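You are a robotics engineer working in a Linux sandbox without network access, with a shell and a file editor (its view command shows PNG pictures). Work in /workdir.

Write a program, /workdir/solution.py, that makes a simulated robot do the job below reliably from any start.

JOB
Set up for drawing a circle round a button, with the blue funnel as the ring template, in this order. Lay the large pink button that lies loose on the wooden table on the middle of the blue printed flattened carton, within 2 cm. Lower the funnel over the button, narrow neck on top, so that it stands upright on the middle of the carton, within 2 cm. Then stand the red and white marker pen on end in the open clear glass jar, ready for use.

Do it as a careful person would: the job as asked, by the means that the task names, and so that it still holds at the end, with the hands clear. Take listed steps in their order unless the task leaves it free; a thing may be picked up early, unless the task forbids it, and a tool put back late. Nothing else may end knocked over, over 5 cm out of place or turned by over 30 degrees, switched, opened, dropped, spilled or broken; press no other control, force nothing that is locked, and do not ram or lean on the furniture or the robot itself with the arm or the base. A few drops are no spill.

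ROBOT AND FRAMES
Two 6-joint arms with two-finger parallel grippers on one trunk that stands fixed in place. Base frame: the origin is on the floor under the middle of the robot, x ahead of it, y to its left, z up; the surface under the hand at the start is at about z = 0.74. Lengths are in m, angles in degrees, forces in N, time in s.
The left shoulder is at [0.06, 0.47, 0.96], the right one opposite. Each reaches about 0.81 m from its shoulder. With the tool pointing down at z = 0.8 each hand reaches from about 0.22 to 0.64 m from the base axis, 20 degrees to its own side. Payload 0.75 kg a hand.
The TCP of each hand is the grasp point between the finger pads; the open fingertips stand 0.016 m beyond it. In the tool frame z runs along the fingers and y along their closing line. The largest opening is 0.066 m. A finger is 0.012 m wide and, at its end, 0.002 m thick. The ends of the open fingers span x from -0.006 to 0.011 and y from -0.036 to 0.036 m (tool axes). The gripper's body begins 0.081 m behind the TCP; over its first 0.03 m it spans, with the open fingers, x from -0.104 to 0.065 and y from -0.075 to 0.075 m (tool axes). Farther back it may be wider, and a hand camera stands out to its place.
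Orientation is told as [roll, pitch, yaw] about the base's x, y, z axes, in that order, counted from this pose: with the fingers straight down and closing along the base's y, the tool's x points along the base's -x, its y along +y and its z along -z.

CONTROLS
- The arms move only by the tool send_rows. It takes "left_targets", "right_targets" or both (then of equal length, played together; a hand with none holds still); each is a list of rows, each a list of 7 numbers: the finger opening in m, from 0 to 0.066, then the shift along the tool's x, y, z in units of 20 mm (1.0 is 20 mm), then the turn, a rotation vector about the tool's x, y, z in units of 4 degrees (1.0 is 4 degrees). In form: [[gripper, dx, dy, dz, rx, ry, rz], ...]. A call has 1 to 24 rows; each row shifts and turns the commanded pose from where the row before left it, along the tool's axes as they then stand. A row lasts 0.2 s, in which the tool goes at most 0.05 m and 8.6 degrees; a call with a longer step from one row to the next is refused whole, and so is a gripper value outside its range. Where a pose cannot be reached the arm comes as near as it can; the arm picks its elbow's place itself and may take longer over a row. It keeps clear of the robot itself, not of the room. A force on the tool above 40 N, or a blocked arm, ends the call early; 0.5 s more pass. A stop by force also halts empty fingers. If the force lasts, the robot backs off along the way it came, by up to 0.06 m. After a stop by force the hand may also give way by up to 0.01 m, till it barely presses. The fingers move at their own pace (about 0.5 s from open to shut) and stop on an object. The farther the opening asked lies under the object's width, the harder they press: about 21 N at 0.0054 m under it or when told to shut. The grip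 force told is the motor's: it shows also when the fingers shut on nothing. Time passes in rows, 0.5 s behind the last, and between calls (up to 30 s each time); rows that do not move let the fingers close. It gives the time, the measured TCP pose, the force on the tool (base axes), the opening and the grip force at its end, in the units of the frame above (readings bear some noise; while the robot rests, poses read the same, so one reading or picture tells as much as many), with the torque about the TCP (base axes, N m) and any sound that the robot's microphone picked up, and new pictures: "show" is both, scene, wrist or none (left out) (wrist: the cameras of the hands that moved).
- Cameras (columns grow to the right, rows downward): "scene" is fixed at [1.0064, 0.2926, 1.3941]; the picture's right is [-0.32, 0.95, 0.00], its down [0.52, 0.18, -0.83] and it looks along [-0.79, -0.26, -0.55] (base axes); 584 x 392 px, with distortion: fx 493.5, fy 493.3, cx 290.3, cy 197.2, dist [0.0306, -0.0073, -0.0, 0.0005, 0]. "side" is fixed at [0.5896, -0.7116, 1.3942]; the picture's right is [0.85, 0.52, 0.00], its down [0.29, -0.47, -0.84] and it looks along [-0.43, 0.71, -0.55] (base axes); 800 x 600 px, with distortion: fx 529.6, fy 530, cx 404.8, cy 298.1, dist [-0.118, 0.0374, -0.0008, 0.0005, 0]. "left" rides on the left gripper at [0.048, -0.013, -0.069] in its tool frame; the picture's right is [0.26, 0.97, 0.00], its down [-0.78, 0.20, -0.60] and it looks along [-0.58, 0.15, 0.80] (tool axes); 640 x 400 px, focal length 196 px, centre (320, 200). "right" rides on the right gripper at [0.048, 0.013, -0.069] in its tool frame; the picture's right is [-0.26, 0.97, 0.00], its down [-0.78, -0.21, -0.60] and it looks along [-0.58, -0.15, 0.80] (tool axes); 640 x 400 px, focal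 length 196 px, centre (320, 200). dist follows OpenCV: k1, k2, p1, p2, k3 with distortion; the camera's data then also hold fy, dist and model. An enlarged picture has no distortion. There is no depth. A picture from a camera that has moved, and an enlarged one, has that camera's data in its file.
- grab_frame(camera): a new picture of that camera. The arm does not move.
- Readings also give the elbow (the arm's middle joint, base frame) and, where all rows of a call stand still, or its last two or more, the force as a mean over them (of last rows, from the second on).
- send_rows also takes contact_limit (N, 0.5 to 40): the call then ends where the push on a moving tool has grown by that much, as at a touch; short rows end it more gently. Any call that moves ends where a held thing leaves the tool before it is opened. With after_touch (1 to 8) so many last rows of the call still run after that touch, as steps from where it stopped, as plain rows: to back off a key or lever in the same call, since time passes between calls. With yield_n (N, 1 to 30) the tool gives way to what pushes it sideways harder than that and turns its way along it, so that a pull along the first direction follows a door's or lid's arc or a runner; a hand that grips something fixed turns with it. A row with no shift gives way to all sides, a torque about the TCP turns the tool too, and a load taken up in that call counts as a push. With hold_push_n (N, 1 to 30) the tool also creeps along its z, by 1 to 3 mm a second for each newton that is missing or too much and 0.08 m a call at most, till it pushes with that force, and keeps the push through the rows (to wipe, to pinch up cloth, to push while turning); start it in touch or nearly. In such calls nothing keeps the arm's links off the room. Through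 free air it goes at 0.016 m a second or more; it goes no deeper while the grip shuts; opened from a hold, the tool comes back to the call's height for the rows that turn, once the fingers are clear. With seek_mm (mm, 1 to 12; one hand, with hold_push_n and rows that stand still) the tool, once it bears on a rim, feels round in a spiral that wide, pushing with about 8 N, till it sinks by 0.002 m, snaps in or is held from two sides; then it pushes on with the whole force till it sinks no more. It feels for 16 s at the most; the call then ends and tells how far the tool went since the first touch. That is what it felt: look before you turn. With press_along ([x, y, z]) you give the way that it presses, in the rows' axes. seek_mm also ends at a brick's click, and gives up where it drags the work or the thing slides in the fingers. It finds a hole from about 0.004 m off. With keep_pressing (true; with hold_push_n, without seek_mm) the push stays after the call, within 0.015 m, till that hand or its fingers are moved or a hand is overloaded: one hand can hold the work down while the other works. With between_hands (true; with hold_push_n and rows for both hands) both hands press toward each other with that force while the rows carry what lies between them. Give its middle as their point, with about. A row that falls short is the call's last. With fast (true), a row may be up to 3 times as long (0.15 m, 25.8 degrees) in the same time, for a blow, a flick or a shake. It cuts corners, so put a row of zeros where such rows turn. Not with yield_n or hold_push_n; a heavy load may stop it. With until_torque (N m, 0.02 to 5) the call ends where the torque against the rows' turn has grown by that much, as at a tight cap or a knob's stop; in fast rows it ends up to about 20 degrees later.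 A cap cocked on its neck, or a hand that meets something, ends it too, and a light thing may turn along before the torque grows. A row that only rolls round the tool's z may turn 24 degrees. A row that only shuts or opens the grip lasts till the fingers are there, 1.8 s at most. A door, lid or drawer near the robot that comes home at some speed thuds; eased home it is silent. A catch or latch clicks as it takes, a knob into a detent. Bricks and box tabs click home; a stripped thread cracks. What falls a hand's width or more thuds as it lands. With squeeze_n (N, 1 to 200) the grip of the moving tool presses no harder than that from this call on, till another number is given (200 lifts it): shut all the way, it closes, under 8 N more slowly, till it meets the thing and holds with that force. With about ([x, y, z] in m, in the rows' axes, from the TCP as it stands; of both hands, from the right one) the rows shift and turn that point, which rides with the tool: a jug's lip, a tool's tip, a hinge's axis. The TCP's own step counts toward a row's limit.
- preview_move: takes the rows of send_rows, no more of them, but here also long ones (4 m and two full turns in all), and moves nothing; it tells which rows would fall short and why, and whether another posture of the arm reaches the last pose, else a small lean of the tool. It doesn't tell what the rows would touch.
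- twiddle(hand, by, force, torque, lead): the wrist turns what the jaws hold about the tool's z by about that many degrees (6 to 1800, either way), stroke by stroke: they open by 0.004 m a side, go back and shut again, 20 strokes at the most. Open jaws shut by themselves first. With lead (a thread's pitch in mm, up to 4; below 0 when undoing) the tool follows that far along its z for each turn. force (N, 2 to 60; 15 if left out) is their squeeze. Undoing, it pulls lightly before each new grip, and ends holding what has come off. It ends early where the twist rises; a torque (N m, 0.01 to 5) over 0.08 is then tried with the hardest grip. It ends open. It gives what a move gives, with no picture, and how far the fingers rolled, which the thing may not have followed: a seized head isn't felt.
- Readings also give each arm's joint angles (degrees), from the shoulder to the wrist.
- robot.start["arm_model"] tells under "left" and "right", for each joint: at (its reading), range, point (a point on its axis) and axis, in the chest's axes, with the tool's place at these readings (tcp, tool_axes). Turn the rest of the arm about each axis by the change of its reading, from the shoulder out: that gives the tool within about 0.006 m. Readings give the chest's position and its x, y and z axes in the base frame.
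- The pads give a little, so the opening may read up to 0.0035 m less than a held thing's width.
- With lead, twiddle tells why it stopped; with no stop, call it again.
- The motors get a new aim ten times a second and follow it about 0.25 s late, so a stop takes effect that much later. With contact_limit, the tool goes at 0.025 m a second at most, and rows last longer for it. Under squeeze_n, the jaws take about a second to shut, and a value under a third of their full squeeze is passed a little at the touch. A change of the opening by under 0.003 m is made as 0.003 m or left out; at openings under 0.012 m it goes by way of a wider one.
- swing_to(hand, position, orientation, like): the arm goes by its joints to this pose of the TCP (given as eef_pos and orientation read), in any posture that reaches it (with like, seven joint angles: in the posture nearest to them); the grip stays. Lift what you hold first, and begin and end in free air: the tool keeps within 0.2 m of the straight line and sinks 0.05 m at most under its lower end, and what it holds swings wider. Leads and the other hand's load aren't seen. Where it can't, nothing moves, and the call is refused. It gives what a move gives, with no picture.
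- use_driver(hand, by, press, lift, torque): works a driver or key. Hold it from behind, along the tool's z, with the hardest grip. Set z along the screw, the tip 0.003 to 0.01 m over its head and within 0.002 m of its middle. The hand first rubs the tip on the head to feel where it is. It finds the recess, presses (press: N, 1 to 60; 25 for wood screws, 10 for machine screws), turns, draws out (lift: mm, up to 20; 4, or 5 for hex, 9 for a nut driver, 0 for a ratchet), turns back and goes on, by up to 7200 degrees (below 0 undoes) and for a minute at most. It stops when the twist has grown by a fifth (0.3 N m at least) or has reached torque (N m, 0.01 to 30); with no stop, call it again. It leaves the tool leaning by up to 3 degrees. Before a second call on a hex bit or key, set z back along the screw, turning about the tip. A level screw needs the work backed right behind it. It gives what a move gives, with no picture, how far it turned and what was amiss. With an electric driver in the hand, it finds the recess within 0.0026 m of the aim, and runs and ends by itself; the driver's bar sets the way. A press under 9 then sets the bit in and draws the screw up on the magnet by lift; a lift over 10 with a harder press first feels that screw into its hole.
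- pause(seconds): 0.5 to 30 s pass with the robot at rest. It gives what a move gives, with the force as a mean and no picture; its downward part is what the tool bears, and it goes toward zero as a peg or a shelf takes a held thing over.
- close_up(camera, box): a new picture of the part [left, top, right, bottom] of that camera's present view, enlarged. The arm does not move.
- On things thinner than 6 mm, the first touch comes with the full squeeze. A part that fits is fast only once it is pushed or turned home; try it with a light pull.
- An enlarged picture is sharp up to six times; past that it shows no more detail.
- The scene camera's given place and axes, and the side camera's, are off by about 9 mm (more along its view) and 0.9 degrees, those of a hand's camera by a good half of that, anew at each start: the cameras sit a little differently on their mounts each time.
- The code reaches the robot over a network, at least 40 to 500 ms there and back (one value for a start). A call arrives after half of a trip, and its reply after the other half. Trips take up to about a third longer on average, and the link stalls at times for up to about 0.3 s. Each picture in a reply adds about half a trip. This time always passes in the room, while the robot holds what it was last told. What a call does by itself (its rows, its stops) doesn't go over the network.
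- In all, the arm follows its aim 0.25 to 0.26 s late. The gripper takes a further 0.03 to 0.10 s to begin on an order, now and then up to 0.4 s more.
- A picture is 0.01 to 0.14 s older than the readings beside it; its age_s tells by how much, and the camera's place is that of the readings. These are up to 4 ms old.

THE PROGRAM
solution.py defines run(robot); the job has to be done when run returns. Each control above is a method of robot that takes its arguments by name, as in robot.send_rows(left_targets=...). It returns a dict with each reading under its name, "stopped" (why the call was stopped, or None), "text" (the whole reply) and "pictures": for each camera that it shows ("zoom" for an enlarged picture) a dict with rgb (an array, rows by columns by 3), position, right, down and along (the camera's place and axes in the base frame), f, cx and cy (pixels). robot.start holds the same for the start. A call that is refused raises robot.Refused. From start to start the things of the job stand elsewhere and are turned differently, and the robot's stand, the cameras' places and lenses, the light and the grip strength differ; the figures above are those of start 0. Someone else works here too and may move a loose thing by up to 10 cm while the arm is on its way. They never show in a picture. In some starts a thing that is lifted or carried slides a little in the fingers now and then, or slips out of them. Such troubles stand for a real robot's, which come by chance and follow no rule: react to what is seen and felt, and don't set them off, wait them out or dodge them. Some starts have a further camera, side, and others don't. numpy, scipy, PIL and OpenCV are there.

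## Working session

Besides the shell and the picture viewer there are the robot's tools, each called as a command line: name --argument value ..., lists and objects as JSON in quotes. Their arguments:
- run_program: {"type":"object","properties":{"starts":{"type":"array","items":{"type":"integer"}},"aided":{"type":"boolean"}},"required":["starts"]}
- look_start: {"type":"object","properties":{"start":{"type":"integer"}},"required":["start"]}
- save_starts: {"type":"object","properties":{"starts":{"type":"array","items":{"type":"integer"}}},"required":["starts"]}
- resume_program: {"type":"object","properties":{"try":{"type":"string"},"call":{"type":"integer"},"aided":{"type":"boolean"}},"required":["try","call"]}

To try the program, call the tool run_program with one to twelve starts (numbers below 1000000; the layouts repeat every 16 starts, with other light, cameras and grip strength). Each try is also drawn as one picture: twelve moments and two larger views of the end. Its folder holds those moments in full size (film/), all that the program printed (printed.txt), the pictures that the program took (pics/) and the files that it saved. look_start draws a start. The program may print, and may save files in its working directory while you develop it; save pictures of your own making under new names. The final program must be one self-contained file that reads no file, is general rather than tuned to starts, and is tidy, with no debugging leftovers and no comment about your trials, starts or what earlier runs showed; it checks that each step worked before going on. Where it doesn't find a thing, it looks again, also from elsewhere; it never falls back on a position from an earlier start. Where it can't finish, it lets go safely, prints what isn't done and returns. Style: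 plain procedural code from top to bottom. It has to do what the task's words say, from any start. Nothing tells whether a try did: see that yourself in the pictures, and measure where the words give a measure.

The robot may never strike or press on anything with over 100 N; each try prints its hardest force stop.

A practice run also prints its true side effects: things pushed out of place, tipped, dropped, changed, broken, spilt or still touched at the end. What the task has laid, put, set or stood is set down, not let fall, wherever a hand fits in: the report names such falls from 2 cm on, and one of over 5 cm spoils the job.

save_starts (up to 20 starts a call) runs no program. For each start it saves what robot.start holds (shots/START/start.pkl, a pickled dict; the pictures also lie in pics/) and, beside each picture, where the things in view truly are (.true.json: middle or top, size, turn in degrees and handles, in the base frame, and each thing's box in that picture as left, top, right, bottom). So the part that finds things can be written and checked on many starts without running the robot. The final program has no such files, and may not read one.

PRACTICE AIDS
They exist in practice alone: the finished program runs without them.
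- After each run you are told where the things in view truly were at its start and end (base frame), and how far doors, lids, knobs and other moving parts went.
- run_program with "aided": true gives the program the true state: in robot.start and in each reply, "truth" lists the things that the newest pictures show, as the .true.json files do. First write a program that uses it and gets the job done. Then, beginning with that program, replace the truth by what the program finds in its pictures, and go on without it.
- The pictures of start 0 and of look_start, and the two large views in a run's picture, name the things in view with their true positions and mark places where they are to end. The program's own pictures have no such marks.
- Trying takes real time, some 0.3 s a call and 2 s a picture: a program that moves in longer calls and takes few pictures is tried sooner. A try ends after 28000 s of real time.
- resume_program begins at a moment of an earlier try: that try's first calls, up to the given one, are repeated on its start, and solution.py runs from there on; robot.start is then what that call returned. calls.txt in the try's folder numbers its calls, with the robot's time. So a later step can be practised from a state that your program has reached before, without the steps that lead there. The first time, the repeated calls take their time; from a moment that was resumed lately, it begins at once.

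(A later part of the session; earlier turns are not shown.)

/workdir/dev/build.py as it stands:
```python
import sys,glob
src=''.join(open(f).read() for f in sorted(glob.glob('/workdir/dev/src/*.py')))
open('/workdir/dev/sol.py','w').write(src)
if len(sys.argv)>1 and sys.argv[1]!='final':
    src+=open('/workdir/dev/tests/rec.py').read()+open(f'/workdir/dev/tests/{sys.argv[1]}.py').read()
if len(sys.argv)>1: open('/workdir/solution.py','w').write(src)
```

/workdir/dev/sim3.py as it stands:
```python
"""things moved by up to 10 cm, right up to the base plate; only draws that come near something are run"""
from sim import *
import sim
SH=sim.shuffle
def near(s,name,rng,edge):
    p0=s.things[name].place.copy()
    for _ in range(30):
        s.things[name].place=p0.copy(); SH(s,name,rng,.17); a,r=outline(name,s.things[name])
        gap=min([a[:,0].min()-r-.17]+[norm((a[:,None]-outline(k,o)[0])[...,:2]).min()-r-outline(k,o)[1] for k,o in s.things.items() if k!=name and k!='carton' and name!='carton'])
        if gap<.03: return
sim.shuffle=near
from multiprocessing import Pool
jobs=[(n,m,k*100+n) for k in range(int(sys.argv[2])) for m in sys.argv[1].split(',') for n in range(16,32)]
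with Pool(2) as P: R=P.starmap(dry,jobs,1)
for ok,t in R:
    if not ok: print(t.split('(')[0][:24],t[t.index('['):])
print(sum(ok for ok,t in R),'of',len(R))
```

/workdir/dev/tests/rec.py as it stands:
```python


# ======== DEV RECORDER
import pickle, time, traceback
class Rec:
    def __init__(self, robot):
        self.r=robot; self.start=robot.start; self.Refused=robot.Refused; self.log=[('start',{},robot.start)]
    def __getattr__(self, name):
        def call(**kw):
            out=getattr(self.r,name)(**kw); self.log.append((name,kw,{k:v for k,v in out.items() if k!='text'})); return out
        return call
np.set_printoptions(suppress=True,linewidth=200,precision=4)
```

```bash
cd /workdir; ls dev dev/src; wc -l dev/src/*
```

```text
dev:
Q.npy
__pycache__
ba0.pkl
ba13.pkl
ba4.pkl
build.py
cam.py
col.py
data.py
e1.py
e10.py
e11.py
e12.py
e2.py
e3.py
e4.py
e5.py
e6.py
e7.py
e8.py
e9.py
ed.py
ev.py
f1.py
f2.py
f3.py
f4.py
f5.py
f6.py
f7.py
f8.py
f9.py
fakes.pkl
final_021.py
g1.py
g2.py
g3.py
g4.py
g5.py
g6.py
g7.py
g8.py
h1.py
h2.py
h3.py
h4.py
h5.py
k1.pkl
k1.py
k2.py
k3.py
k4.py
k5.py
k6.py
kin.py
list.py
m1.png
m2.png
m3.png
mont.py
o1.txt
o2.txt
reg.py
reg0.pkl
reg13.pkl
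reg4.pkl
s3.txt
sharp.py
sim.py
sim2.py
sim3.py
sim4.py
sol.py
src
src_011
src_019
t.png
tests
tile.py

dev/src:
10_base.py
20_camera.py
30_find.py
40_motion.py
45_clear.py
50_plan.py
55_act.py
60_job.py
  114 dev/src/10_base.py
  241 dev/src/20_camera.py
  181 dev/src/30_find.py
   58 dev/src/40_motion.py
  138 dev/src/45_clear.py
  152 dev/src/50_plan.py
  162 dev/src/55_act.py
  175 dev/src/60_job.py
 1221 total
```

```bash
cd /workdir; cat dev/sim4.py | head -80; cat dev/src/50_plan.py
```

```text
"""all things jittered, arm errors drawn at random"""
from sim import *
import sim
def jitter(s,name,rng,edge):
    common=np.append(rng.normal(0,.005,2),0)
    for t in s.things.values():
        t.place=t.place+common+np.append(rng.normal(0,.002,2),0); t.axis=rot_z(rng.normal(0,1))@t.axis
    for h in HANDS: s.errors[h+' base']=rng.normal(0,1,6)*ERROR_SPREADS[h+' base']
sim.shuffle=jitter
from multiprocessing import Pool
with Pool(2) as P: R=P.starmap(dry,[(n,'pen',k*100+n) for k in range(int(sys.argv[1])) for n in range(16,32)],1)
for ok,t in R:
    if not ok or t.count('top')>4 or int(t.split()[4][:-1])>25: print(t[:260])
print(sum(ok for ok,t in R),'of',len(R))


# ---------------------------------------------------------------- choosing grasps and placings

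HOVER = 0.05
CARRY = 0.035  # so that a thing that slips out does not fall far
JAR_HOVER = JAR_HEIGHT - JAR_FLOOR + 0.035
ON_THE_MIDDLE = 0.012
ASIDE_AREA = (0.3, 0.6, -0.35, 0.5)
EASY = 4.0  # the cost of a placing and a grasp with room to spare
# Heights of the lowest fingertip corner and of the contact over the thing's ground; widths as read when held.
GRASPS = {
    "button": SimpleNamespace(tips=(0.0,), contact=0.002, opening=0.038, squeeze=200, widths=(0.014, 0.024)),
    "funnel": SimpleNamespace(tips=(0.052,), contact=0.056, opening=OPEN, squeeze=14, widths=(0.045, 0.06)),
    "pen": SimpleNamespace(tips=(0.001, 0.005), contact=0.009, opening=0.038, squeeze=200, widths=(0.012, 0.023)),
}
PEN_RELEASE = 0.029


def is_on_middle(s, name):
    """Whether a thing has been set down, not let fall, and rests on the middle of the carton."""
    return (name in s.set_down and {name, "carton"} <= set(s.things)
            and norm((s.things[name].place - s.things["carton"].place)[:2]) < ON_THE_MIDDLE)


def rate(s, hand, p, R, hover, shape, cost, spare=None):
    """A pose as a plan, with a cost for tight spots and awkward postures; None if it won't do."""
    low, high = reach(s, hand, p, R), reach(s, hand, p + UP * hover, R)
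    if low is None or high is None or np.abs(high - low).max() > 60:
        return None
    height, room = clearance(s, hand, low, shape, spare)
    if height < -0.001 or room < (0.001 if hover == JAR_HOVER else 0.004):
        return None
    slack = np.min([low - JOINT_MIN, high - JOINT_MIN, JOINT_MAX - low, JOINT_MAX - high])
    way = np.abs(high - joints_now(s, hand)).sum()
    cost += 0.015 / (0.003 + min(room, 0.04)) + 6 / (3 + min(slack, 25)) + way / 250
    return SimpleNamespace(hand=hand, p=p, R=R, hover=hover, above=high, cost=cost)


def by_cost(plans):
    return sorted((plan for plan in plans if plan), key=lambda plan: plan.cost)


def grasp_plans(s, name, at_an_end):
    """Ways to grip a thing, cheapest first.

    To go into the jar the pen is gripped aslant at an end. To be moved aside it may also be gripped
    elsewhere and, where the hand lacks room, askew: the closing fingers then turn it into line.
    """
    thing, grasp = s.things[name], GRASPS[name]
    if name != "pen":
        ways = [(0, azimuth, 0, tilt, tilt / 25) for azimuth in range(0, 360, 15) for tilt in range(0, 46, 5)]
    elif at_an_end:
        ways = [(end * (PEN_LENGTH / 2 - 0.013), heading(-end * thing.axis), 0, tilt, 0.5 * (end < 0))
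                for end in (1, -1) for tilt in (50, 45, 40)]
    else:
        ways = [(along, heading(end * thing.axis), skew, tilt, tilt / 25 + 30 * abs(along) + abs(skew) / 20)
                for along in (0, -0.025, 0.025, -0.05, 0.05) for skew in range(-45, 46, 15)
                for end in (1, -1) for tilt in (0, 15, 30, 45)]
    plans = []
    for (along, azimuth, skew, tilt, cost), tips, flipped in product(ways, grasp.tips, (False, True)):
        R, opening = tool_axes(azimuth + skew, tilt, flipped), grasp.opening + 0.0006 * abs(skew)
        pad = PAD @ R.T
        lift = tips - pad[:, 2].min()
        contact = pad[np.abs(pad[:, 2] + lift - grasp.contact) < 0.0015].mean(0)
        pinch, axis = thing.place + along * thing.axis, rot_z(skew) @ thing.axis
        p = at_height(pinch - contact, ground(s, thing.place) + lift)
        cost += 0.5 * flipped + 250 * (tips - grasp.tips[0])
        for hand in HANDS:
            grip = SimpleNamespace(name=name, hand=hand, place=R.T @ (pinch - along * axis - p), axis=R.T @ axis)
            plan = rate(s, hand, p, R, HOVER, hand_shape(opening, grip if skew else None), cost, name)
            if plan:
                plan.grip, plan.opening = grip, opening
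                plans.append(plan)
    return by_cost(plans)


def turned_up(direction):
    """Tool orientations that bring a direction in tool axes upright."""
    upright = Rotation.align_vectors([UP], [direction])[0].as_matrix()
    return [rot_z(yaw) @ upright for yaw in range(0, 360, 10)]


def resting_plans(s, grip, spot):
    """Ways to set the held thing down on a spot as it lay before, cheapest first."""
    up = grip.axis
    if grip.name == "pen":
        up = np.cross((0, 1, 0), grip.axis) * np.sign(grip.axis[0])
    place = at_height(spot, ground(s, spot) + THINGS[grip.name].height)
    shape = hand_shape(GRASPS[grip.name].opening, grip)
    plans = []
    for R in turned_up(up):
        p = place - R @ grip.place
        p[2] = max(p[2], ground(s, spot) - (PAD @ R[2]).min())
        plans.append(rate(s, grip.hand, p, R, CARRY, shape, 0))
    return by_cost(plans)


def goal_plans(s, grip):
    """Ways to bring the held thing to where the job wants it, cheapest first."""
    if grip.name == "funnel" and not is_on_middle(s, "button"):
        return []
    if grip.name != "pen":
        return resting_plans(s, grip, s.things["carton"].place)
    middle = s.things["jar"].place + UP * (JAR_FLOOR + PEN_LENGTH / 2)
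    shape = hand_shape(PEN_RELEASE, grip)
    return by_cost(rate(s, grip.hand, middle + level(heading(R[:, 2])) * aside + UP * short - R @ grip.place, R,
                        JAR_HOVER, shape, 60 * aside + 200 * short)
                   for R in turned_up(grip.axis * np.sign(-grip.place @ grip.axis))
                   for aside, short in ((0.008, 0.002), (0.014, 0.003), (0.014, 0.007)))


def imagine(s, name, pose):
    """The state with one thing in another pose or, with None, out of the way."""
    things = {key: thing for key, thing in {**s.things, name: pose}.items() if thing}
    return SimpleNamespace(**{**vars(s), "things": things})


def direct_grasp(s, name):
    """The best grasp from which the same hand can bring the thing to its goal, or None."""
    best, least = None, np.inf
    for plan in grasp_plans(s, name, True):
        if plan.cost + 0.5 > least:
            break
        placings = goal_plans(imagine(s, name, None), plan.grip)
        if placings and plan.cost + placings[0].cost < least:
            best, least = plan, plan.cost + placings[0].cost
    return best


def aside_plan(s, grip):
    """A way to set the held thing down on bare table, where possible so that an easy grasp follows."""
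    due = "button" if grip.name == "funnel" and not is_on_middle(s, "button") else grip.name
    radius = 0.085 if grip.name == "funnel" else 0.05
    here = pose_now(s, grip.hand)[0]
    best, least = None, np.inf
    for spot in sorted(grid(ASIDE_AREA, 0.04, TABLE).reshape(-1, 3), key=lambda spot: norm(spot - here)):
        patch = spot + np.vstack([level(np.arange(0, 360, 20)) * radius * part for part in (0.3, 0.65, 1)])
        gaps = [gaps_to(name, thing, patch) for name, thing in s.things.items() if name in OBSTACLES]
        if np.any(ground(s, patch) + clutter_height(s, patch) > TABLE) or np.any(np.array(gaps) < 0.015):
            continue
        for plan in resting_plans(s, grip, spot)[:36 if grip.name == "pen" else 1]:
            laid = SimpleNamespace(place=plan.p + plan.R @ grip.place, axis=plan.R @ grip.axis)
            onward = direct_grasp(imagine(s, grip.name, laid), due)
            cost = plan.cost + (onward.cost if onward else 100)
            if cost < EASY:
                return plan
            if cost < least:
                best, least = plan, cost
    if best is None:
        raise Trouble(f"there is no free spot for the {grip.name}")
    return best
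```

```bash
cd /workdir; python3 dev/build.py; cd dev; export OMP_NUM_THREADS=1; time timeout 570 python3 sim4.py 4 2>&1 | tail -30 | cut -c1-260
```

```text
64 of 64
real	3m55.324s
user	7m36.840s
sys	0m0.136s
```

```bash
cd /workdir; cat dev/src/55_act.py dev/src/60_job.py
```

```text
# ---------------------------------------------------------------- picking and placing


def holds(s):
    """Whether the fingers still have the thing between them."""
    narrowest, widest = GRASPS[s.grip.name].widths
    return narrowest < s.reply[s.grip.hand + "_grip_width"] < widest


def set_fingers(s, hand, opening, **options):
    s.opening[hand] = opening
    s.reply = s.robot.send_rows(**{hand + "_targets": [[opening, 0, 0, 0, 0, 0, 0]] * 3}, **options)


def travel(s, hand, goal):
    if np.abs(goal - joints_now(s, hand)).max() < 0.5:
        return
    grip = s.grip if s.grip and s.grip.hand == hand else None
    path = route(s, hand, goal, hand_shape(GRASPS[grip.name].opening if grip else s.opening[hand], grip))
    if path is None:
        raise Trouble(f"there is no clear way for the {hand} arm")
    follow(s, hand, path, step=0.02 if grip else 0.03, rest=2)
    if grip and not holds(s):
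        raise Trouble(f"the {grip.name} slipped out")


def watch(s, hand, point):
    """Draw an idle hand back to where its camera looks at a point."""
    q = PARKED.copy()
    q[0] = MIRROR[hand] * heading(point - SHOULDER[hand])
    q[4] = np.degrees(np.arccos(unit(point - arm_frames(hand, q)[1])[2])) - q[1] - q[2]
    if np.abs(q - joints_now(s, hand)).max() > 8:
        travel(s, hand, q)


def look(s, point, radius):
    """Views of a ball round a point from all cameras, enlarged for those that are far from it."""
    views = [look_at(s, "scene", point, radius)]
    for hand in HANDS:
        view = anchor(s, hand)
        views.append(view if norm(point - view.C) < 0.15 + radius else look_at(s, hand, point, radius))
    return [view for view in views if view]


def look_again(s, names, views=()):
    """Bring the places of things up to date, looking closer where needed. Tells which were not seen."""
    unseen = []
    for name in names:
        place = s.things[name].place
        area = square(place, 0.2 if name == "pen" else 0.14)
        if not notice(s, views, name, area) and not notice(s, look(s, place + UP * 0.03, 0.16), name, area):
            unseen.append(name)
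    return unseen


def things_near(s, point):
    return [name for name, thing in s.things.items() if name != "button" and norm((thing.place - point)[:2]) < 0.3]


def approach(s, plan_of, check):
    """Hover over the planned pose and look again, until the plan agrees with what is seen."""
    plan = plan_of()
    for _ in range(6):
        if plan is None:
            raise Trouble("no arm can reach the place")
        watch(s, next(hand for hand in HANDS if hand != plan.hand), plan.p)
        if not s.grip:
            set_fingers(s, plan.hand, plan.opening)
        travel(s, plan.hand, plan.above)
        check(plan)
        before, plan = plan, plan_of()
        if plan and norm(plan.p - before.p) < 0.008 and norm(turn_of(plan.R.T @ before.R)) < 4:
            return plan
    raise Trouble("the place keeps changing")


def lower(s, plan, beyond):
    """Go down in short steps to a little beyond the pose, unless held up. Tells how far above it the hand ends."""
    q = None
    for height in [*np.arange(plan.hover - 0.01, 0.035, -0.015)[:4], 0.03, 0.02, 0.012, 0.005] + [-beyond] * 3:
        before, q = q, reach(s, plan.hand, plan.p + UP * height, plan.R)
        if q is None:
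            raise Trouble("the way down is out of reach")
        follow(s, plan.hand, [q], step=0.004, rest=0, came_from=before)
        if s.grip and not holds(s):
            raise Trouble(f"the {s.grip.name} slipped out")
        left = pose_now(s, plan.hand)[0][2] - plan.p[2]
        if left < 0.002 - beyond or (before is not None and left - height > 0.009):
            break
    return left


def rise(s, hand, height):
    path = vertical_line(s, hand, *pose_now(s, hand), height)[1:]
    if path:
        follow(s, hand, path, step=0.01)


def pick_up(s, name):
    def plan_of():
        return direct_grasp(s, name) or next(iter(grasp_plans(s, name, False)), None)

    def check(plan):
        views = look(s, s.things[name].place + UP * 0.02, 0.18)
        if name in look_again(s, dict.fromkeys([name, *things_near(s, plan.p)]), views):
            raise Trouble(f"the {name} is not where it was")

    plan = approach(s, plan_of, check)
    if lower(s, plan, 0.0015 if name == "button" else 0) > 0.004:
        raise Trouble(f"the fingers met something on their way to the {name}")
    set_fingers(s, plan.hand, 0, squeeze_n=GRASPS[name].squeeze)
    p, R = pose_now(s, plan.hand)
    del s.things[name]
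    s.set_down.discard(name)
    s.grip = plan.grip
    s.grip.place = R.T @ (plan.p + plan.R @ s.grip.place - p) * (1, 0, 1)
    if not holds(s):
        raise Trouble(f"the fingers missed the {name}")
    rise(s, plan.hand, CARRY)


def let_go(s, plan):
    """Lower the held thing till it rests, open the fingers and lift them off."""
    grip, into_jar = s.grip, plan.hover == JAR_HOVER
    may_have_slid = 0.024 if grip.name == "funnel" else 0.014
    if lower(s, plan, -0.0015 if grip.name == "button" else 0) > may_have_slid:
        raise Trouble(f"the {grip.name} met something on its way down")
    p, R = pose_now(s, grip.hand)
    if into_jar:
        look_again(s, ["jar"])
        if norm((p + R @ grip.place - s.things["jar"].place)[:2]) > JAR_RADIUS:
            raise Trouble("the pen is beside the jar")
    set_fingers(s, grip.hand, PEN_RELEASE if into_jar else GRASPS[grip.name].opening)
    s.grip = None
    s.set_down.add(grip.name)
    if not into_jar:
        s.things[grip.name] = SimpleNamespace(place=p + R @ grip.place, axis=R @ grip.axis)
    rise(s, grip.hand, HOVER)


def put_down(s):
    """Bring the held thing to its goal, or else to a spot from where it can be taken up better."""
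    grip = s.grip

    def plan_of():
        return next(iter(goal_plans(s, grip)), None) or aside_plan(s, grip)

    def check(plan):
        target = "jar" if grip.name == "pen" else "carton"
        views = look(s, plan.p, 0.2)
        if target in look_again(s, dict.fromkeys([target, *things_near(s, plan.p)]), views):
            raise Trouble(f"the {target} is not where it was")
        if grip.name == "pen":
            p, R = pose_now(s, grip.hand)
            pen = find_held_pen(s, look(s, p + R @ grip.place, 0.1))
            if pen is None:
                raise Trouble("the pen is not seen in the hand")
            grip.place, grip.axis = R.T @ (pen.place - p), R.T @ pen.axis

    let_go(s, approach(s, plan_of, check))


# ---------------------------------------------------------------- survey

MOST_ROUNDS = 14
SURVEY_POSTURES = np.array([
    [50, 40, 55, -35, 85, -150],
    [65, 15, 95, -40, 75, -35],
    [15, 5, 105, 25, 80, -10],
    [15, 40, 50, 35, 95, 105],
    [25, 35, 65, 35, 60, 160],
    [35, 42, 52, 0, 60, 0],
    [-6, -14, 96, 40, 90, -44],
], float)


def scene_tiles(s):
    """Enlarged pictures of those ninths of the scene camera's view that show the work area."""
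    height, width = s.scene.rgb.shape[:2]
    cells = np.floor(project(s.scene, grid(WORK_AREA, 0.02, TABLE)).reshape(-1, 2) / (width / 3, height / 3))
    tiles = []
    for column, row in np.ndindex(3, 3):
        if np.sum(np.all(cells == (column, row), axis=1)) >= 20:
            box = (np.array([column, row] * 2) + (-0.04, -0.04, 1.04, 1.04)) / 3
            tiles.append(enlarge(s, "scene", np.clip(box, 0, 1) * (width, height, width, height)))
    return tiles


def new_state(robot):
    s = SimpleNamespace(
        robot=robot, reply=robot.start, ready=False, things={}, grip=None, set_down=set(), pen_in_jar=False,
        clutter=np.zeros((1, 1), np.float32), mounts={},
        errors={name: np.zeros_like(spread) for name, spread in ERROR_SPREADS.items()},
        lead={hand: np.zeros(6) for hand in HANDS}, opening={hand: OPEN for hand in HANDS})
    s.scene = new_view(s, "scene", robot.start["pictures"]["scene"])
    for hand in HANDS:
        view, (p, R) = new_view(s, hand, robot.start["pictures"][hand]), pose_now(s, hand)
        s.mounts[hand] = R.T @ (view.C - p), R.T @ view.R
    return s


def survey(s, take_view):
    """Views from both hands in their survey postures."""
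    views = []
    for hand in HANDS:
        for q in SURVEY_POSTURES:
            follow(s, hand, joint_line(joints_now(s, hand), q), rest=2)
            views.append(take_view(s, hand))
        follow(s, hand, joint_line(joints_now(s, hand), PARKED))
    return views


def get_ready(s):
    """Calibrate cameras and arms, find the things and map what else stands about."""
    for hand in HANDS:
        follow(s, hand, joint_line(joints_now(s, hand), PARKED))
    tiles, views = scene_tiles(s), survey(s, grab)
    make_map(s, tiles)
    matches = [match for match in (register(s, view, 3.0) for view in views) if match]
    if len(matches) < 0.7 * len(views) or adjust_errors(s, matches) > 0.002:
        raise Trouble("the cameras do not agree")
    for view in tiles + views + [s.scene]:
        view.C, view.R = camera_pose(s.errors, view)
    make_map(s, tiles)
    views += tiles + [anchor(s, hand) for hand in HANDS]
    for name in THINGS:
        if not notice(s, views, name, WORK_AREA):
            search(s, name)
    map_clutter(s, views)
    s.ready = True


def search(s, name):
    """Look for a thing all over the table, first from where the cameras are, then from elsewhere."""
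    s.things.pop(name, None)
    for thorough in (False, True):
        views = scene_tiles(s) + (survey(s, anchor) if thorough else [anchor(s, hand) for hand in HANDS])
        found = find_resting(s, views, name, WORK_AREA)
        if found and notice(s, views + look(s, found.place + UP * 0.03, 0.13), name, square(found.place, 0.07)):
            return
    raise Trouble(f"the {name} is not to be seen")


def locate(s, names):
    """Know afresh where these things are."""
    views = look(s, np.array([0.45, 0.05, TABLE]), 0.45)
    for name in names:
        if name not in s.things or look_again(s, [name], views):
            search(s, name)


def covers_button(things):
    return {"button", "funnel"} <= set(things) and norm(things["button"].place - things["funnel"].place) < FUNNEL_RADIUS


def funnel_is_in_the_way(s):
    """Whether the funnel has to be moved before the button can be laid."""
    if covers_button(s.things) or norm(s.things["funnel"].place - s.things["carton"].place) < 0.12:
        return True
    return not grasp_plans(s, "button", False) and bool(grasp_plans(imagine(s, "funnel", None), "button", False))


def next_thing(s):
    """Look the table over and tell which thing is to be moved next, or None if the job is done."""
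    before = dict(s.things)
    locate(s, ["carton", "funnel", "jar"])
    if covers_button(before):
        s.things["button"].place += s.things["funnel"].place - before["funnel"].place
    if not covers_button(s.things):
        locate(s, ["button"])
    elif not s.pen_in_jar:
        look_again(s, ["button"])
    if "pen" not in s.things:
        middle = s.things["jar"].place + UP * PEN_LENGTH / 2
        for hand in HANDS:
            watch(s, hand, middle)
        s.pen_in_jar = pen_stands_in_jar(s, look(s, middle, 0.11))
    if not s.pen_in_jar:
        locate(s, ["pen"])
    if not is_on_middle(s, "button"):
        return "funnel" if funnel_is_in_the_way(s) else "button"
    if not is_on_middle(s, "funnel"):
        return "funnel"
    return None if s.pen_in_jar else "pen"


def clear_hands(s):
    """Set down what is still held, and draw both hands back."""
    if s.grip and holds(s):
        plan = aside_plan(s, s.grip)
        travel(s, plan.hand, plan.above)
        let_go(s, plan)
    if s.grip:
        set_fingers(s, s.grip.hand, GRASPS[s.grip.name].opening)
        s.grip = None
    for hand in HANDS:
        travel(s, hand, PARKED)


def give_up(s):
    """Let go safely and tell what is not done."""
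    try:
        clear_hands(s)
    except (Trouble, s.robot.Refused):
        if s.grip:
            hand, opening = s.grip.hand, GRASPS[s.grip.name].opening
            p, R = pose_now(s, hand)
            drop = clearance(s, hand, joints_now(s, hand), hand_shape(opening, s.grip))[0]
            with suppress(Trouble):
                follow(s, hand, vertical_line(s, hand, p, R, -drop), step=0.004)
            set_fingers(s, hand, opening)
            with suppress(Trouble):
                rise(s, hand, HOVER)
    steps = {"the button is not on the middle of the carton": is_on_middle(s, "button"),
             "the funnel is not over the button": is_on_middle(s, "funnel") and covers_button(s.things),
             "the pen is not in the jar": s.pen_in_jar}
    print("Not done: " + ("; ".join(text for text, done in steps.items() if not done) or "the last check") + ".")


def run(robot):
    s = new_state(robot)
    for _ in range(MOST_ROUNDS):
        try:
            if not s.ready:
                get_ready(s)
            clear_hands(s)
            name = next_thing(s)
            if name is None:
                print("Done." if "pen" in s.set_down else "Done, but the pen slipped into the jar.")
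                return
            pick_up(s, name)
            put_down(s)
        except (Trouble, robot.Refused) as trouble:
            print(f"Trying again: {trouble}")
    give_up(s)
```

```bash
cd /workdir; python3 dev/build.py final; awk 'length>120' solution.py | wc -l; wc -l solution.py; cp solution.py dev/final_022.py; cd dev; export OMP_NUM_THREADS=1; time timeout 560 python3 sim3.py pen,jar,funnel,button,carton 1 2>&1 | tail -12 | cut -c1-260
```

```text
0
1221 solution.py
 0 pen     16 FAIL 13s b ['Trying again: no arm can reach the place', 'Not done: the pen is not in the jar.'] carton 0.423 -0.007 button 0.530 -0.188 funnel 0.263 -0.325 pen 0.204 0.154 jar 0.359 0.356 hd -74
14 pen     30 FAIL 11s b ['Trying again: the place keeps changing', 'Done.'] carton 0.460 -0.001 button 0.637 -0.143 funnel 0.457 -0.261 pen 0.352 0.230 jar 0.449 0.295 hd -8
78 of 80
real	5m0.950s
user	9m52.769s
sys	0m0.129s
```

run_program --starts '[2026,2012,2013,2014,2015,2017,2019,2020,2023,2024,2042,2016]'

```text
start 2026: the program ran to its end; ended at 420 s after 262 calls; force stops 0; side effects: none; picture: runs/023_start2026/film.png
truly, at the start (base frame, m): large button middle [0.547, -0.152, 0.742], turned -159.0 degrees; blue flattened carton middle [0.33, 0.059, 0.742], turned 170.0 degrees; wide funnel middle [0.342, -0.23, 0.777], turned -126.0 degrees; marker pen middle [0.266, 0.403, 0.749], turned 155.0 degrees; glass storage jar middle [0.425, 0.324, 0.806], turned 65.0 degrees; bag of safety pins middle [0.606, 0.155, 0.747], turned 90.0 degrees; bag of white labels middle [0.629, 0.162, 0.751], turned 90.0 degrees; bag of olive buttons middle [0.682, 0.221, 0.747], turned 90.0 degrees
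truly, at the end (base frame, m): large button middle [0.332, 0.059, 0.745], turned -129.0 degrees; blue flattened carton middle [0.33, 0.059, 0.742], turned 171.0 degrees; wide funnel middle [0.33, 0.058, 0.781], turned -96.0 degrees; marker pen middle [0.433, 0.312, 0.812], turned -122.0 degrees; glass storage jar middle [0.425, 0.324, 0.806], turned 65.0 degrees
Done.

start 2012: the program ran to its end; ended at 382 s after 230 calls; force stops 0; side effects: none; picture: runs/023_start2012/film.png
truly, at the start (base frame, m): large button middle [0.606, -0.146, 0.742], turned 58.0 degrees; blue flattened carton middle [0.317, 0.136, 0.742], turned -1.0 degrees; wide funnel middle [0.451, -0.281, 0.777], turned 8.0 degrees; marker pen middle [0.371, 0.31, 0.749], turned -70.0 degrees; glass storage jar middle [0.539, 0.373, 0.806], turned 40.0 degrees
truly, at the end (base frame, m): large button middle [0.316, 0.134, 0.745], turned 97.0 degrees; blue flattened carton middle [0.315, 0.135, 0.742], turned 0.0 degrees; wide funnel middle [0.314, 0.134, 0.781], turned 89.0 degrees; marker pen middle [0.546, 0.362, 0.812], turned -70.0 degrees; glass storage jar middle [0.539, 0.373, 0.806], turned 40.0 degrees
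Done.

start 2013: the program ran to its end; ended at 405 s after 271 calls; force stops 0; side effects: none; picture: runs/023_start2013/film.png
truly, at the start (base frame, m): large button middle [0.576, -0.105, 0.742], turned 116.0 degrees; blue flattened carton middle [0.361, 0.077, 0.742], turned 33.0 degrees; wide funnel middle [0.422, -0.149, 0.777], turned -50.0 degrees; marker pen middle [0.348, 0.28, 0.749], turned 163.0 degrees; glass storage jar middle [0.525, 0.303, 0.806], turned 89.0 degrees
truly, at the end (base frame, m): large button middle [0.359, 0.077, 0.745], turned 145.0 degrees; blue flattened carton middle [0.361, 0.077, 0.742], turned 33.0 degrees; wide funnel middle [0.359, 0.079, 0.781], turned -26.0 degrees; marker pen middle [0.526, 0.313, 0.812], turned 21.0 degrees; glass storage jar middle [0.525, 0.303, 0.806], turned 89.0 degrees
Done.

start 2014: the program ran to its end; ended at 590 s after 405 calls; force stops 0; side effects: none; picture: runs/023_start2014/film.png
truly, at the start (base frame, m): large button middle [0.634, -0.147, 0.742], turned -172.0 degrees; blue flattened carton middle [0.457, -0.004, 0.742], turned -120.0 degrees; wide funnel middle [0.453, -0.264, 0.777], turned -62.0 degrees; marker pen middle [0.299, 0.264, 0.749], turned -9.0 degrees; glass storage jar middle [0.448, 0.292, 0.806], turned 121.0 degrees
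truly, at the end (base frame, m): large button middle [0.455, -0.003, 0.745], turned -153.0 degrees; blue flattened carton middle [0.457, -0.004, 0.742], turned -120.0 degrees; wide funnel middle [0.457, -0.004, 0.781], turned -45.0 degrees; marker pen middle [0.453, 0.278, 0.812], turned -105.0 degrees; glass storage jar middle [0.448, 0.292, 0.806], turned 121.0 degrees
Trying again: stopped in row 3 (right hand): the held thing left the tool; the commanded pose is now the measured one
Trying again: stopped in row 8 (right hand): the held thing left the tool; the commanded pose is now the measured one
Trying again: stopped in row 4 (left hand): the held thing left the tool; the commanded pose is now the measured one
Done.

start 2015: the program ran to its end; ended at 373 s after 213 calls; force stops 0; side effects: none; picture: runs/023_start2015/film.png
truly, at the start (base frame, m): large button middle [0.577, -0.097, 0.742], turned 139.0 degrees; blue flattened carton middle [0.391, 0.003, 0.742], turned -30.0 degrees; wide funnel middle [0.338, -0.236, 0.777], turned -169.0 degrees; marker pen middle [0.395, 0.361, 0.749], turned -108.0 degrees; glass storage jar middle [0.517, 0.238, 0.806], turned 165.0 degrees
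truly, at the end (base frame, m): large button middle [0.389, 0.002, 0.745], turned 158.0 degrees; blue flattened carton middle [0.391, 0.003, 0.742], turned -30.0 degrees; wide funnel middle [0.39, 0.006, 0.781], turned -154.0 degrees; marker pen middle [0.527, 0.241, 0.812], turned 23.0 degrees; glass storage jar middle [0.517, 0.238, 0.806], turned 165.0 degrees
Done.

start 2017: the program ran to its end; ended at 566 s after 312 calls; force stops 0; side effects: none; picture: runs/023_start2017/film.png
truly, at the start (base frame, m): large button middle [0.59, -0.127, 0.742], turned 8.0 degrees; blue flattened carton middle [0.321, 0.015, 0.742], turned 35.0 degrees; wide funnel middle [0.264, -0.257, 0.777], turned -43.0 degrees; marker pen middle [0.259, 0.238, 0.749], turned 117.0 degrees; glass storage jar middle [0.365, 0.242, 0.806], turned -21.0 degrees; bag of safety pins middle [0.556, 0.206, 0.747], turned 90.0 degrees; bag of white labels middle [0.579, 0.213, 0.751], turned 90.0 degrees; bag of black cord ends middle [0.615, 0.121, 0.747], turned 90.0 degrees; bag of olive buttons middle [0.632, 0.272, 0.747], turned 90.0 degrees; bag of brass rings middle [0.643, 0.187, 0.748], turned 90.0 degrees; bag of slate buttons middle [0.642, 0.238, 0.75], turned 90.0 degrees; bag of trouser hooks middle [0.654, 0.156, 0.75], turned 90.0 degrees
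truly, at the end (base frame, m): large button middle [0.326, 0.012, 0.745], turned 37.0 degrees; blue flattened carton middle [0.326, 0.012, 0.742], turned 35.0 degrees; wide funnel middle [0.327, 0.013, 0.781], turned -33.0 degrees; marker pen middle [0.364, 0.235, 0.812], turned -94.0 degrees; glass storage jar middle [0.365, 0.242, 0.806], turned -21.0 degrees
Done.

start 2019: the program ran to its end; ended at 1665 s after 1038 calls; force stops 0; side effects: none; picture: runs/023_start2019/film.png
truly, at the start (base frame, m): large button middle [0.644, -0.219, 0.742], turned 20.0 degrees; blue flattened carton middle [0.544, -0.028, 0.742], turned 13.0 degrees; wide funnel middle [0.534, -0.333, 0.777], turned 137.0 degrees; marker pen middle [0.487, 0.187, 0.749], turned -66.0 degrees; glass storage jar middle [0.477, 0.324, 0.806], turned -15.0 degrees
truly, at the end (base frame, m): large button middle [0.544, -0.027, 0.745], turned 45.0 degrees; blue flattened carton middle [0.543, -0.028, 0.742], turned 13.0 degrees; wide funnel middle [0.544, -0.025, 0.781], turned 163.0 degrees; marker pen middle [0.472, 0.307, 0.812], turned -120.0 degrees; glass storage jar middle [0.477, 0.324, 0.806], turned -15.0 degrees
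Trying again: the pen is not to be seen
Trying again: the pen is not to be seen
Trying again: the pen is not to be seen
Trying again: the pen is not to be seen
Trying again: the fingers missed the pen
Trying again: the pen is not to be seen
Trying again: the pen is not to be seen
Trying again: the fingers missed the pen
Trying again: the pen is not to be seen
Trying again: the fingers missed the pen
Not done: the pen is not in the jar.

start 2020: the program ran to its end; ended at 412 s after 278 calls; force stops 0; side effects: none; picture: runs/023_start2020/film.png
truly, at the start (base frame, m): large button middle [0.537, -0.011, 0.742], turned 56.0 degrees; blue flattened carton middle [0.336, 0.115, 0.742], turned -105.0 degrees; wide funnel middle [0.294, -0.25, 0.777], turned -67.0 degrees; marker pen middle [0.295, 0.44, 0.749], turned 2.0 degrees; glass storage jar middle [0.509, 0.39, 0.806], turned 7.0 degrees; bag of safety pins middle [0.606, 0.255, 0.747], turned 90.0 degrees; bag of white labels middle [0.629, 0.262, 0.751], turned 90.0 degrees
truly, at the end (base frame, m): large button middle [0.337, 0.113, 0.745], turned 69.0 degrees; blue flattened carton middle [0.336, 0.115, 0.742], turned -105.0 degrees; wide funnel middle [0.336, 0.113, 0.781], turned 61.0 degrees; marker pen middle [0.508, 0.379, 0.812], turned -105.0 degrees; glass storage jar middle [0.509, 0.39, 0.806], turned 7.0 degrees
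Done.

start 2023: the program ran to its end; ended at 457 s after 280 calls; force stops 0; side effects: none; picture: runs/023_start2023/film.png
truly, at the start (base frame, m): large button middle [0.588, -0.109, 0.742], turned -151.0 degrees; blue flattened carton middle [0.401, 0.04, 0.742], turned -104.0 degrees; wide funnel middle [0.41, -0.249, 0.777], turned 23.0 degrees; marker pen middle [0.313, 0.282, 0.749], turned 25.0 degrees; glass storage jar middle [0.526, 0.291, 0.806], turned -83.0 degrees; bag of safety pins middle [0.606, 0.156, 0.747], turned 90.0 degrees; bag of white labels middle [0.629, 0.163, 0.751], turned 90.0 degrees
truly, at the end (base frame, m): large button middle [0.402, 0.041, 0.745], turned -131.0 degrees; blue flattened carton middle [0.401, 0.04, 0.742], turned -104.0 degrees; wide funnel middle [0.402, 0.039, 0.781], turned 39.0 degrees; marker pen middle [0.525, 0.277, 0.812], turned -36.0 degrees; glass storage jar middle [0.526, 0.291, 0.806], turned -83.0 degrees
Done.

start 2024: the program ran to its end; ended at 519 s after 260 calls; force stops 0; side effects: none; picture: runs/023_start2024/film.png
truly, at the start (base frame, m): large button middle [0.584, -0.059, 0.742], turned 27.0 degrees; blue flattened carton middle [0.355, 0.089, 0.742], turned -147.0 degrees; wide funnel middle [0.297, -0.169, 0.777], turned 102.0 degrees; marker pen middle [0.307, 0.459, 0.749], turned -51.0 degrees; glass storage jar middle [0.484, 0.284, 0.806], turned -102.0 degrees
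truly, at the end (base frame, m): large button middle [0.356, 0.09, 0.745], turned 46.0 degrees; blue flattened carton middle [0.354, 0.088, 0.742], turned -147.0 degrees; wide funnel middle [0.353, 0.088, 0.781], turned 113.0 degrees; marker pen middle [0.489, 0.287, 0.812], turned 32.0 degrees; glass storage jar middle [0.484, 0.284, 0.806], turned -102.0 degrees
Done.

start 2042: the program ran to its end; ended at 503 s after 280 calls; force stops 0; side effects: none; picture: runs/023_start2042/film.png
truly, at the start (base frame, m): large button middle [0.547, -0.152, 0.742], turned -159.0 degrees; blue flattened carton middle [0.33, 0.059, 0.742], turned 171.0 degrees; wide funnel middle [0.342, -0.23, 0.777], turned -126.0 degrees; marker pen middle [0.266, 0.403, 0.749], turned 155.0 degrees; glass storage jar middle [0.425, 0.324, 0.806], turned 65.0 degrees
truly, at the end (base frame, m): large button middle [0.329, 0.055, 0.745], turned -129.0 degrees; blue flattened carton middle [0.329, 0.058, 0.742], turned 171.0 degrees; wide funnel middle [0.331, 0.06, 0.781], turned -95.0 degrees; marker pen middle [0.424, 0.317, 0.811], turned -68.0 degrees; glass storage jar middle [0.425, 0.324, 0.806], turned 65.0 degrees
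Done.

start 2016: the program ran to its end; ended at 358 s after 216 calls; force stops 0; side effects: none; picture: runs/023_start2016/film.png
truly, at the start (base frame, m): large button middle [0.535, -0.19, 0.742], turned -97.0 degrees; blue flattened carton middle [0.429, -0.008, 0.742], turned -172.0 degrees; wide funnel middle [0.268, -0.325, 0.777], turned 14.0 degrees; marker pen middle [0.27, 0.18, 0.749], turned -74.0 degrees; glass storage jar middle [0.367, 0.356, 0.806], turned 85.0 degrees; bag of safety pins middle [0.606, 0.205, 0.747], turned 90.0 degrees
truly, at the end (base frame, m): large button middle [0.428, -0.008, 0.745], turned -78.0 degrees; blue flattened carton middle [0.429, -0.008, 0.742], turned -172.0 degrees; wide funnel middle [0.429, -0.008, 0.781], turned 34.0 degrees; marker pen middle [0.373, 0.369, 0.812], turned 79.0 degrees; glass storage jar middle [0.367, 0.356, 0.806], turned 85.0 degrees
Done.
```

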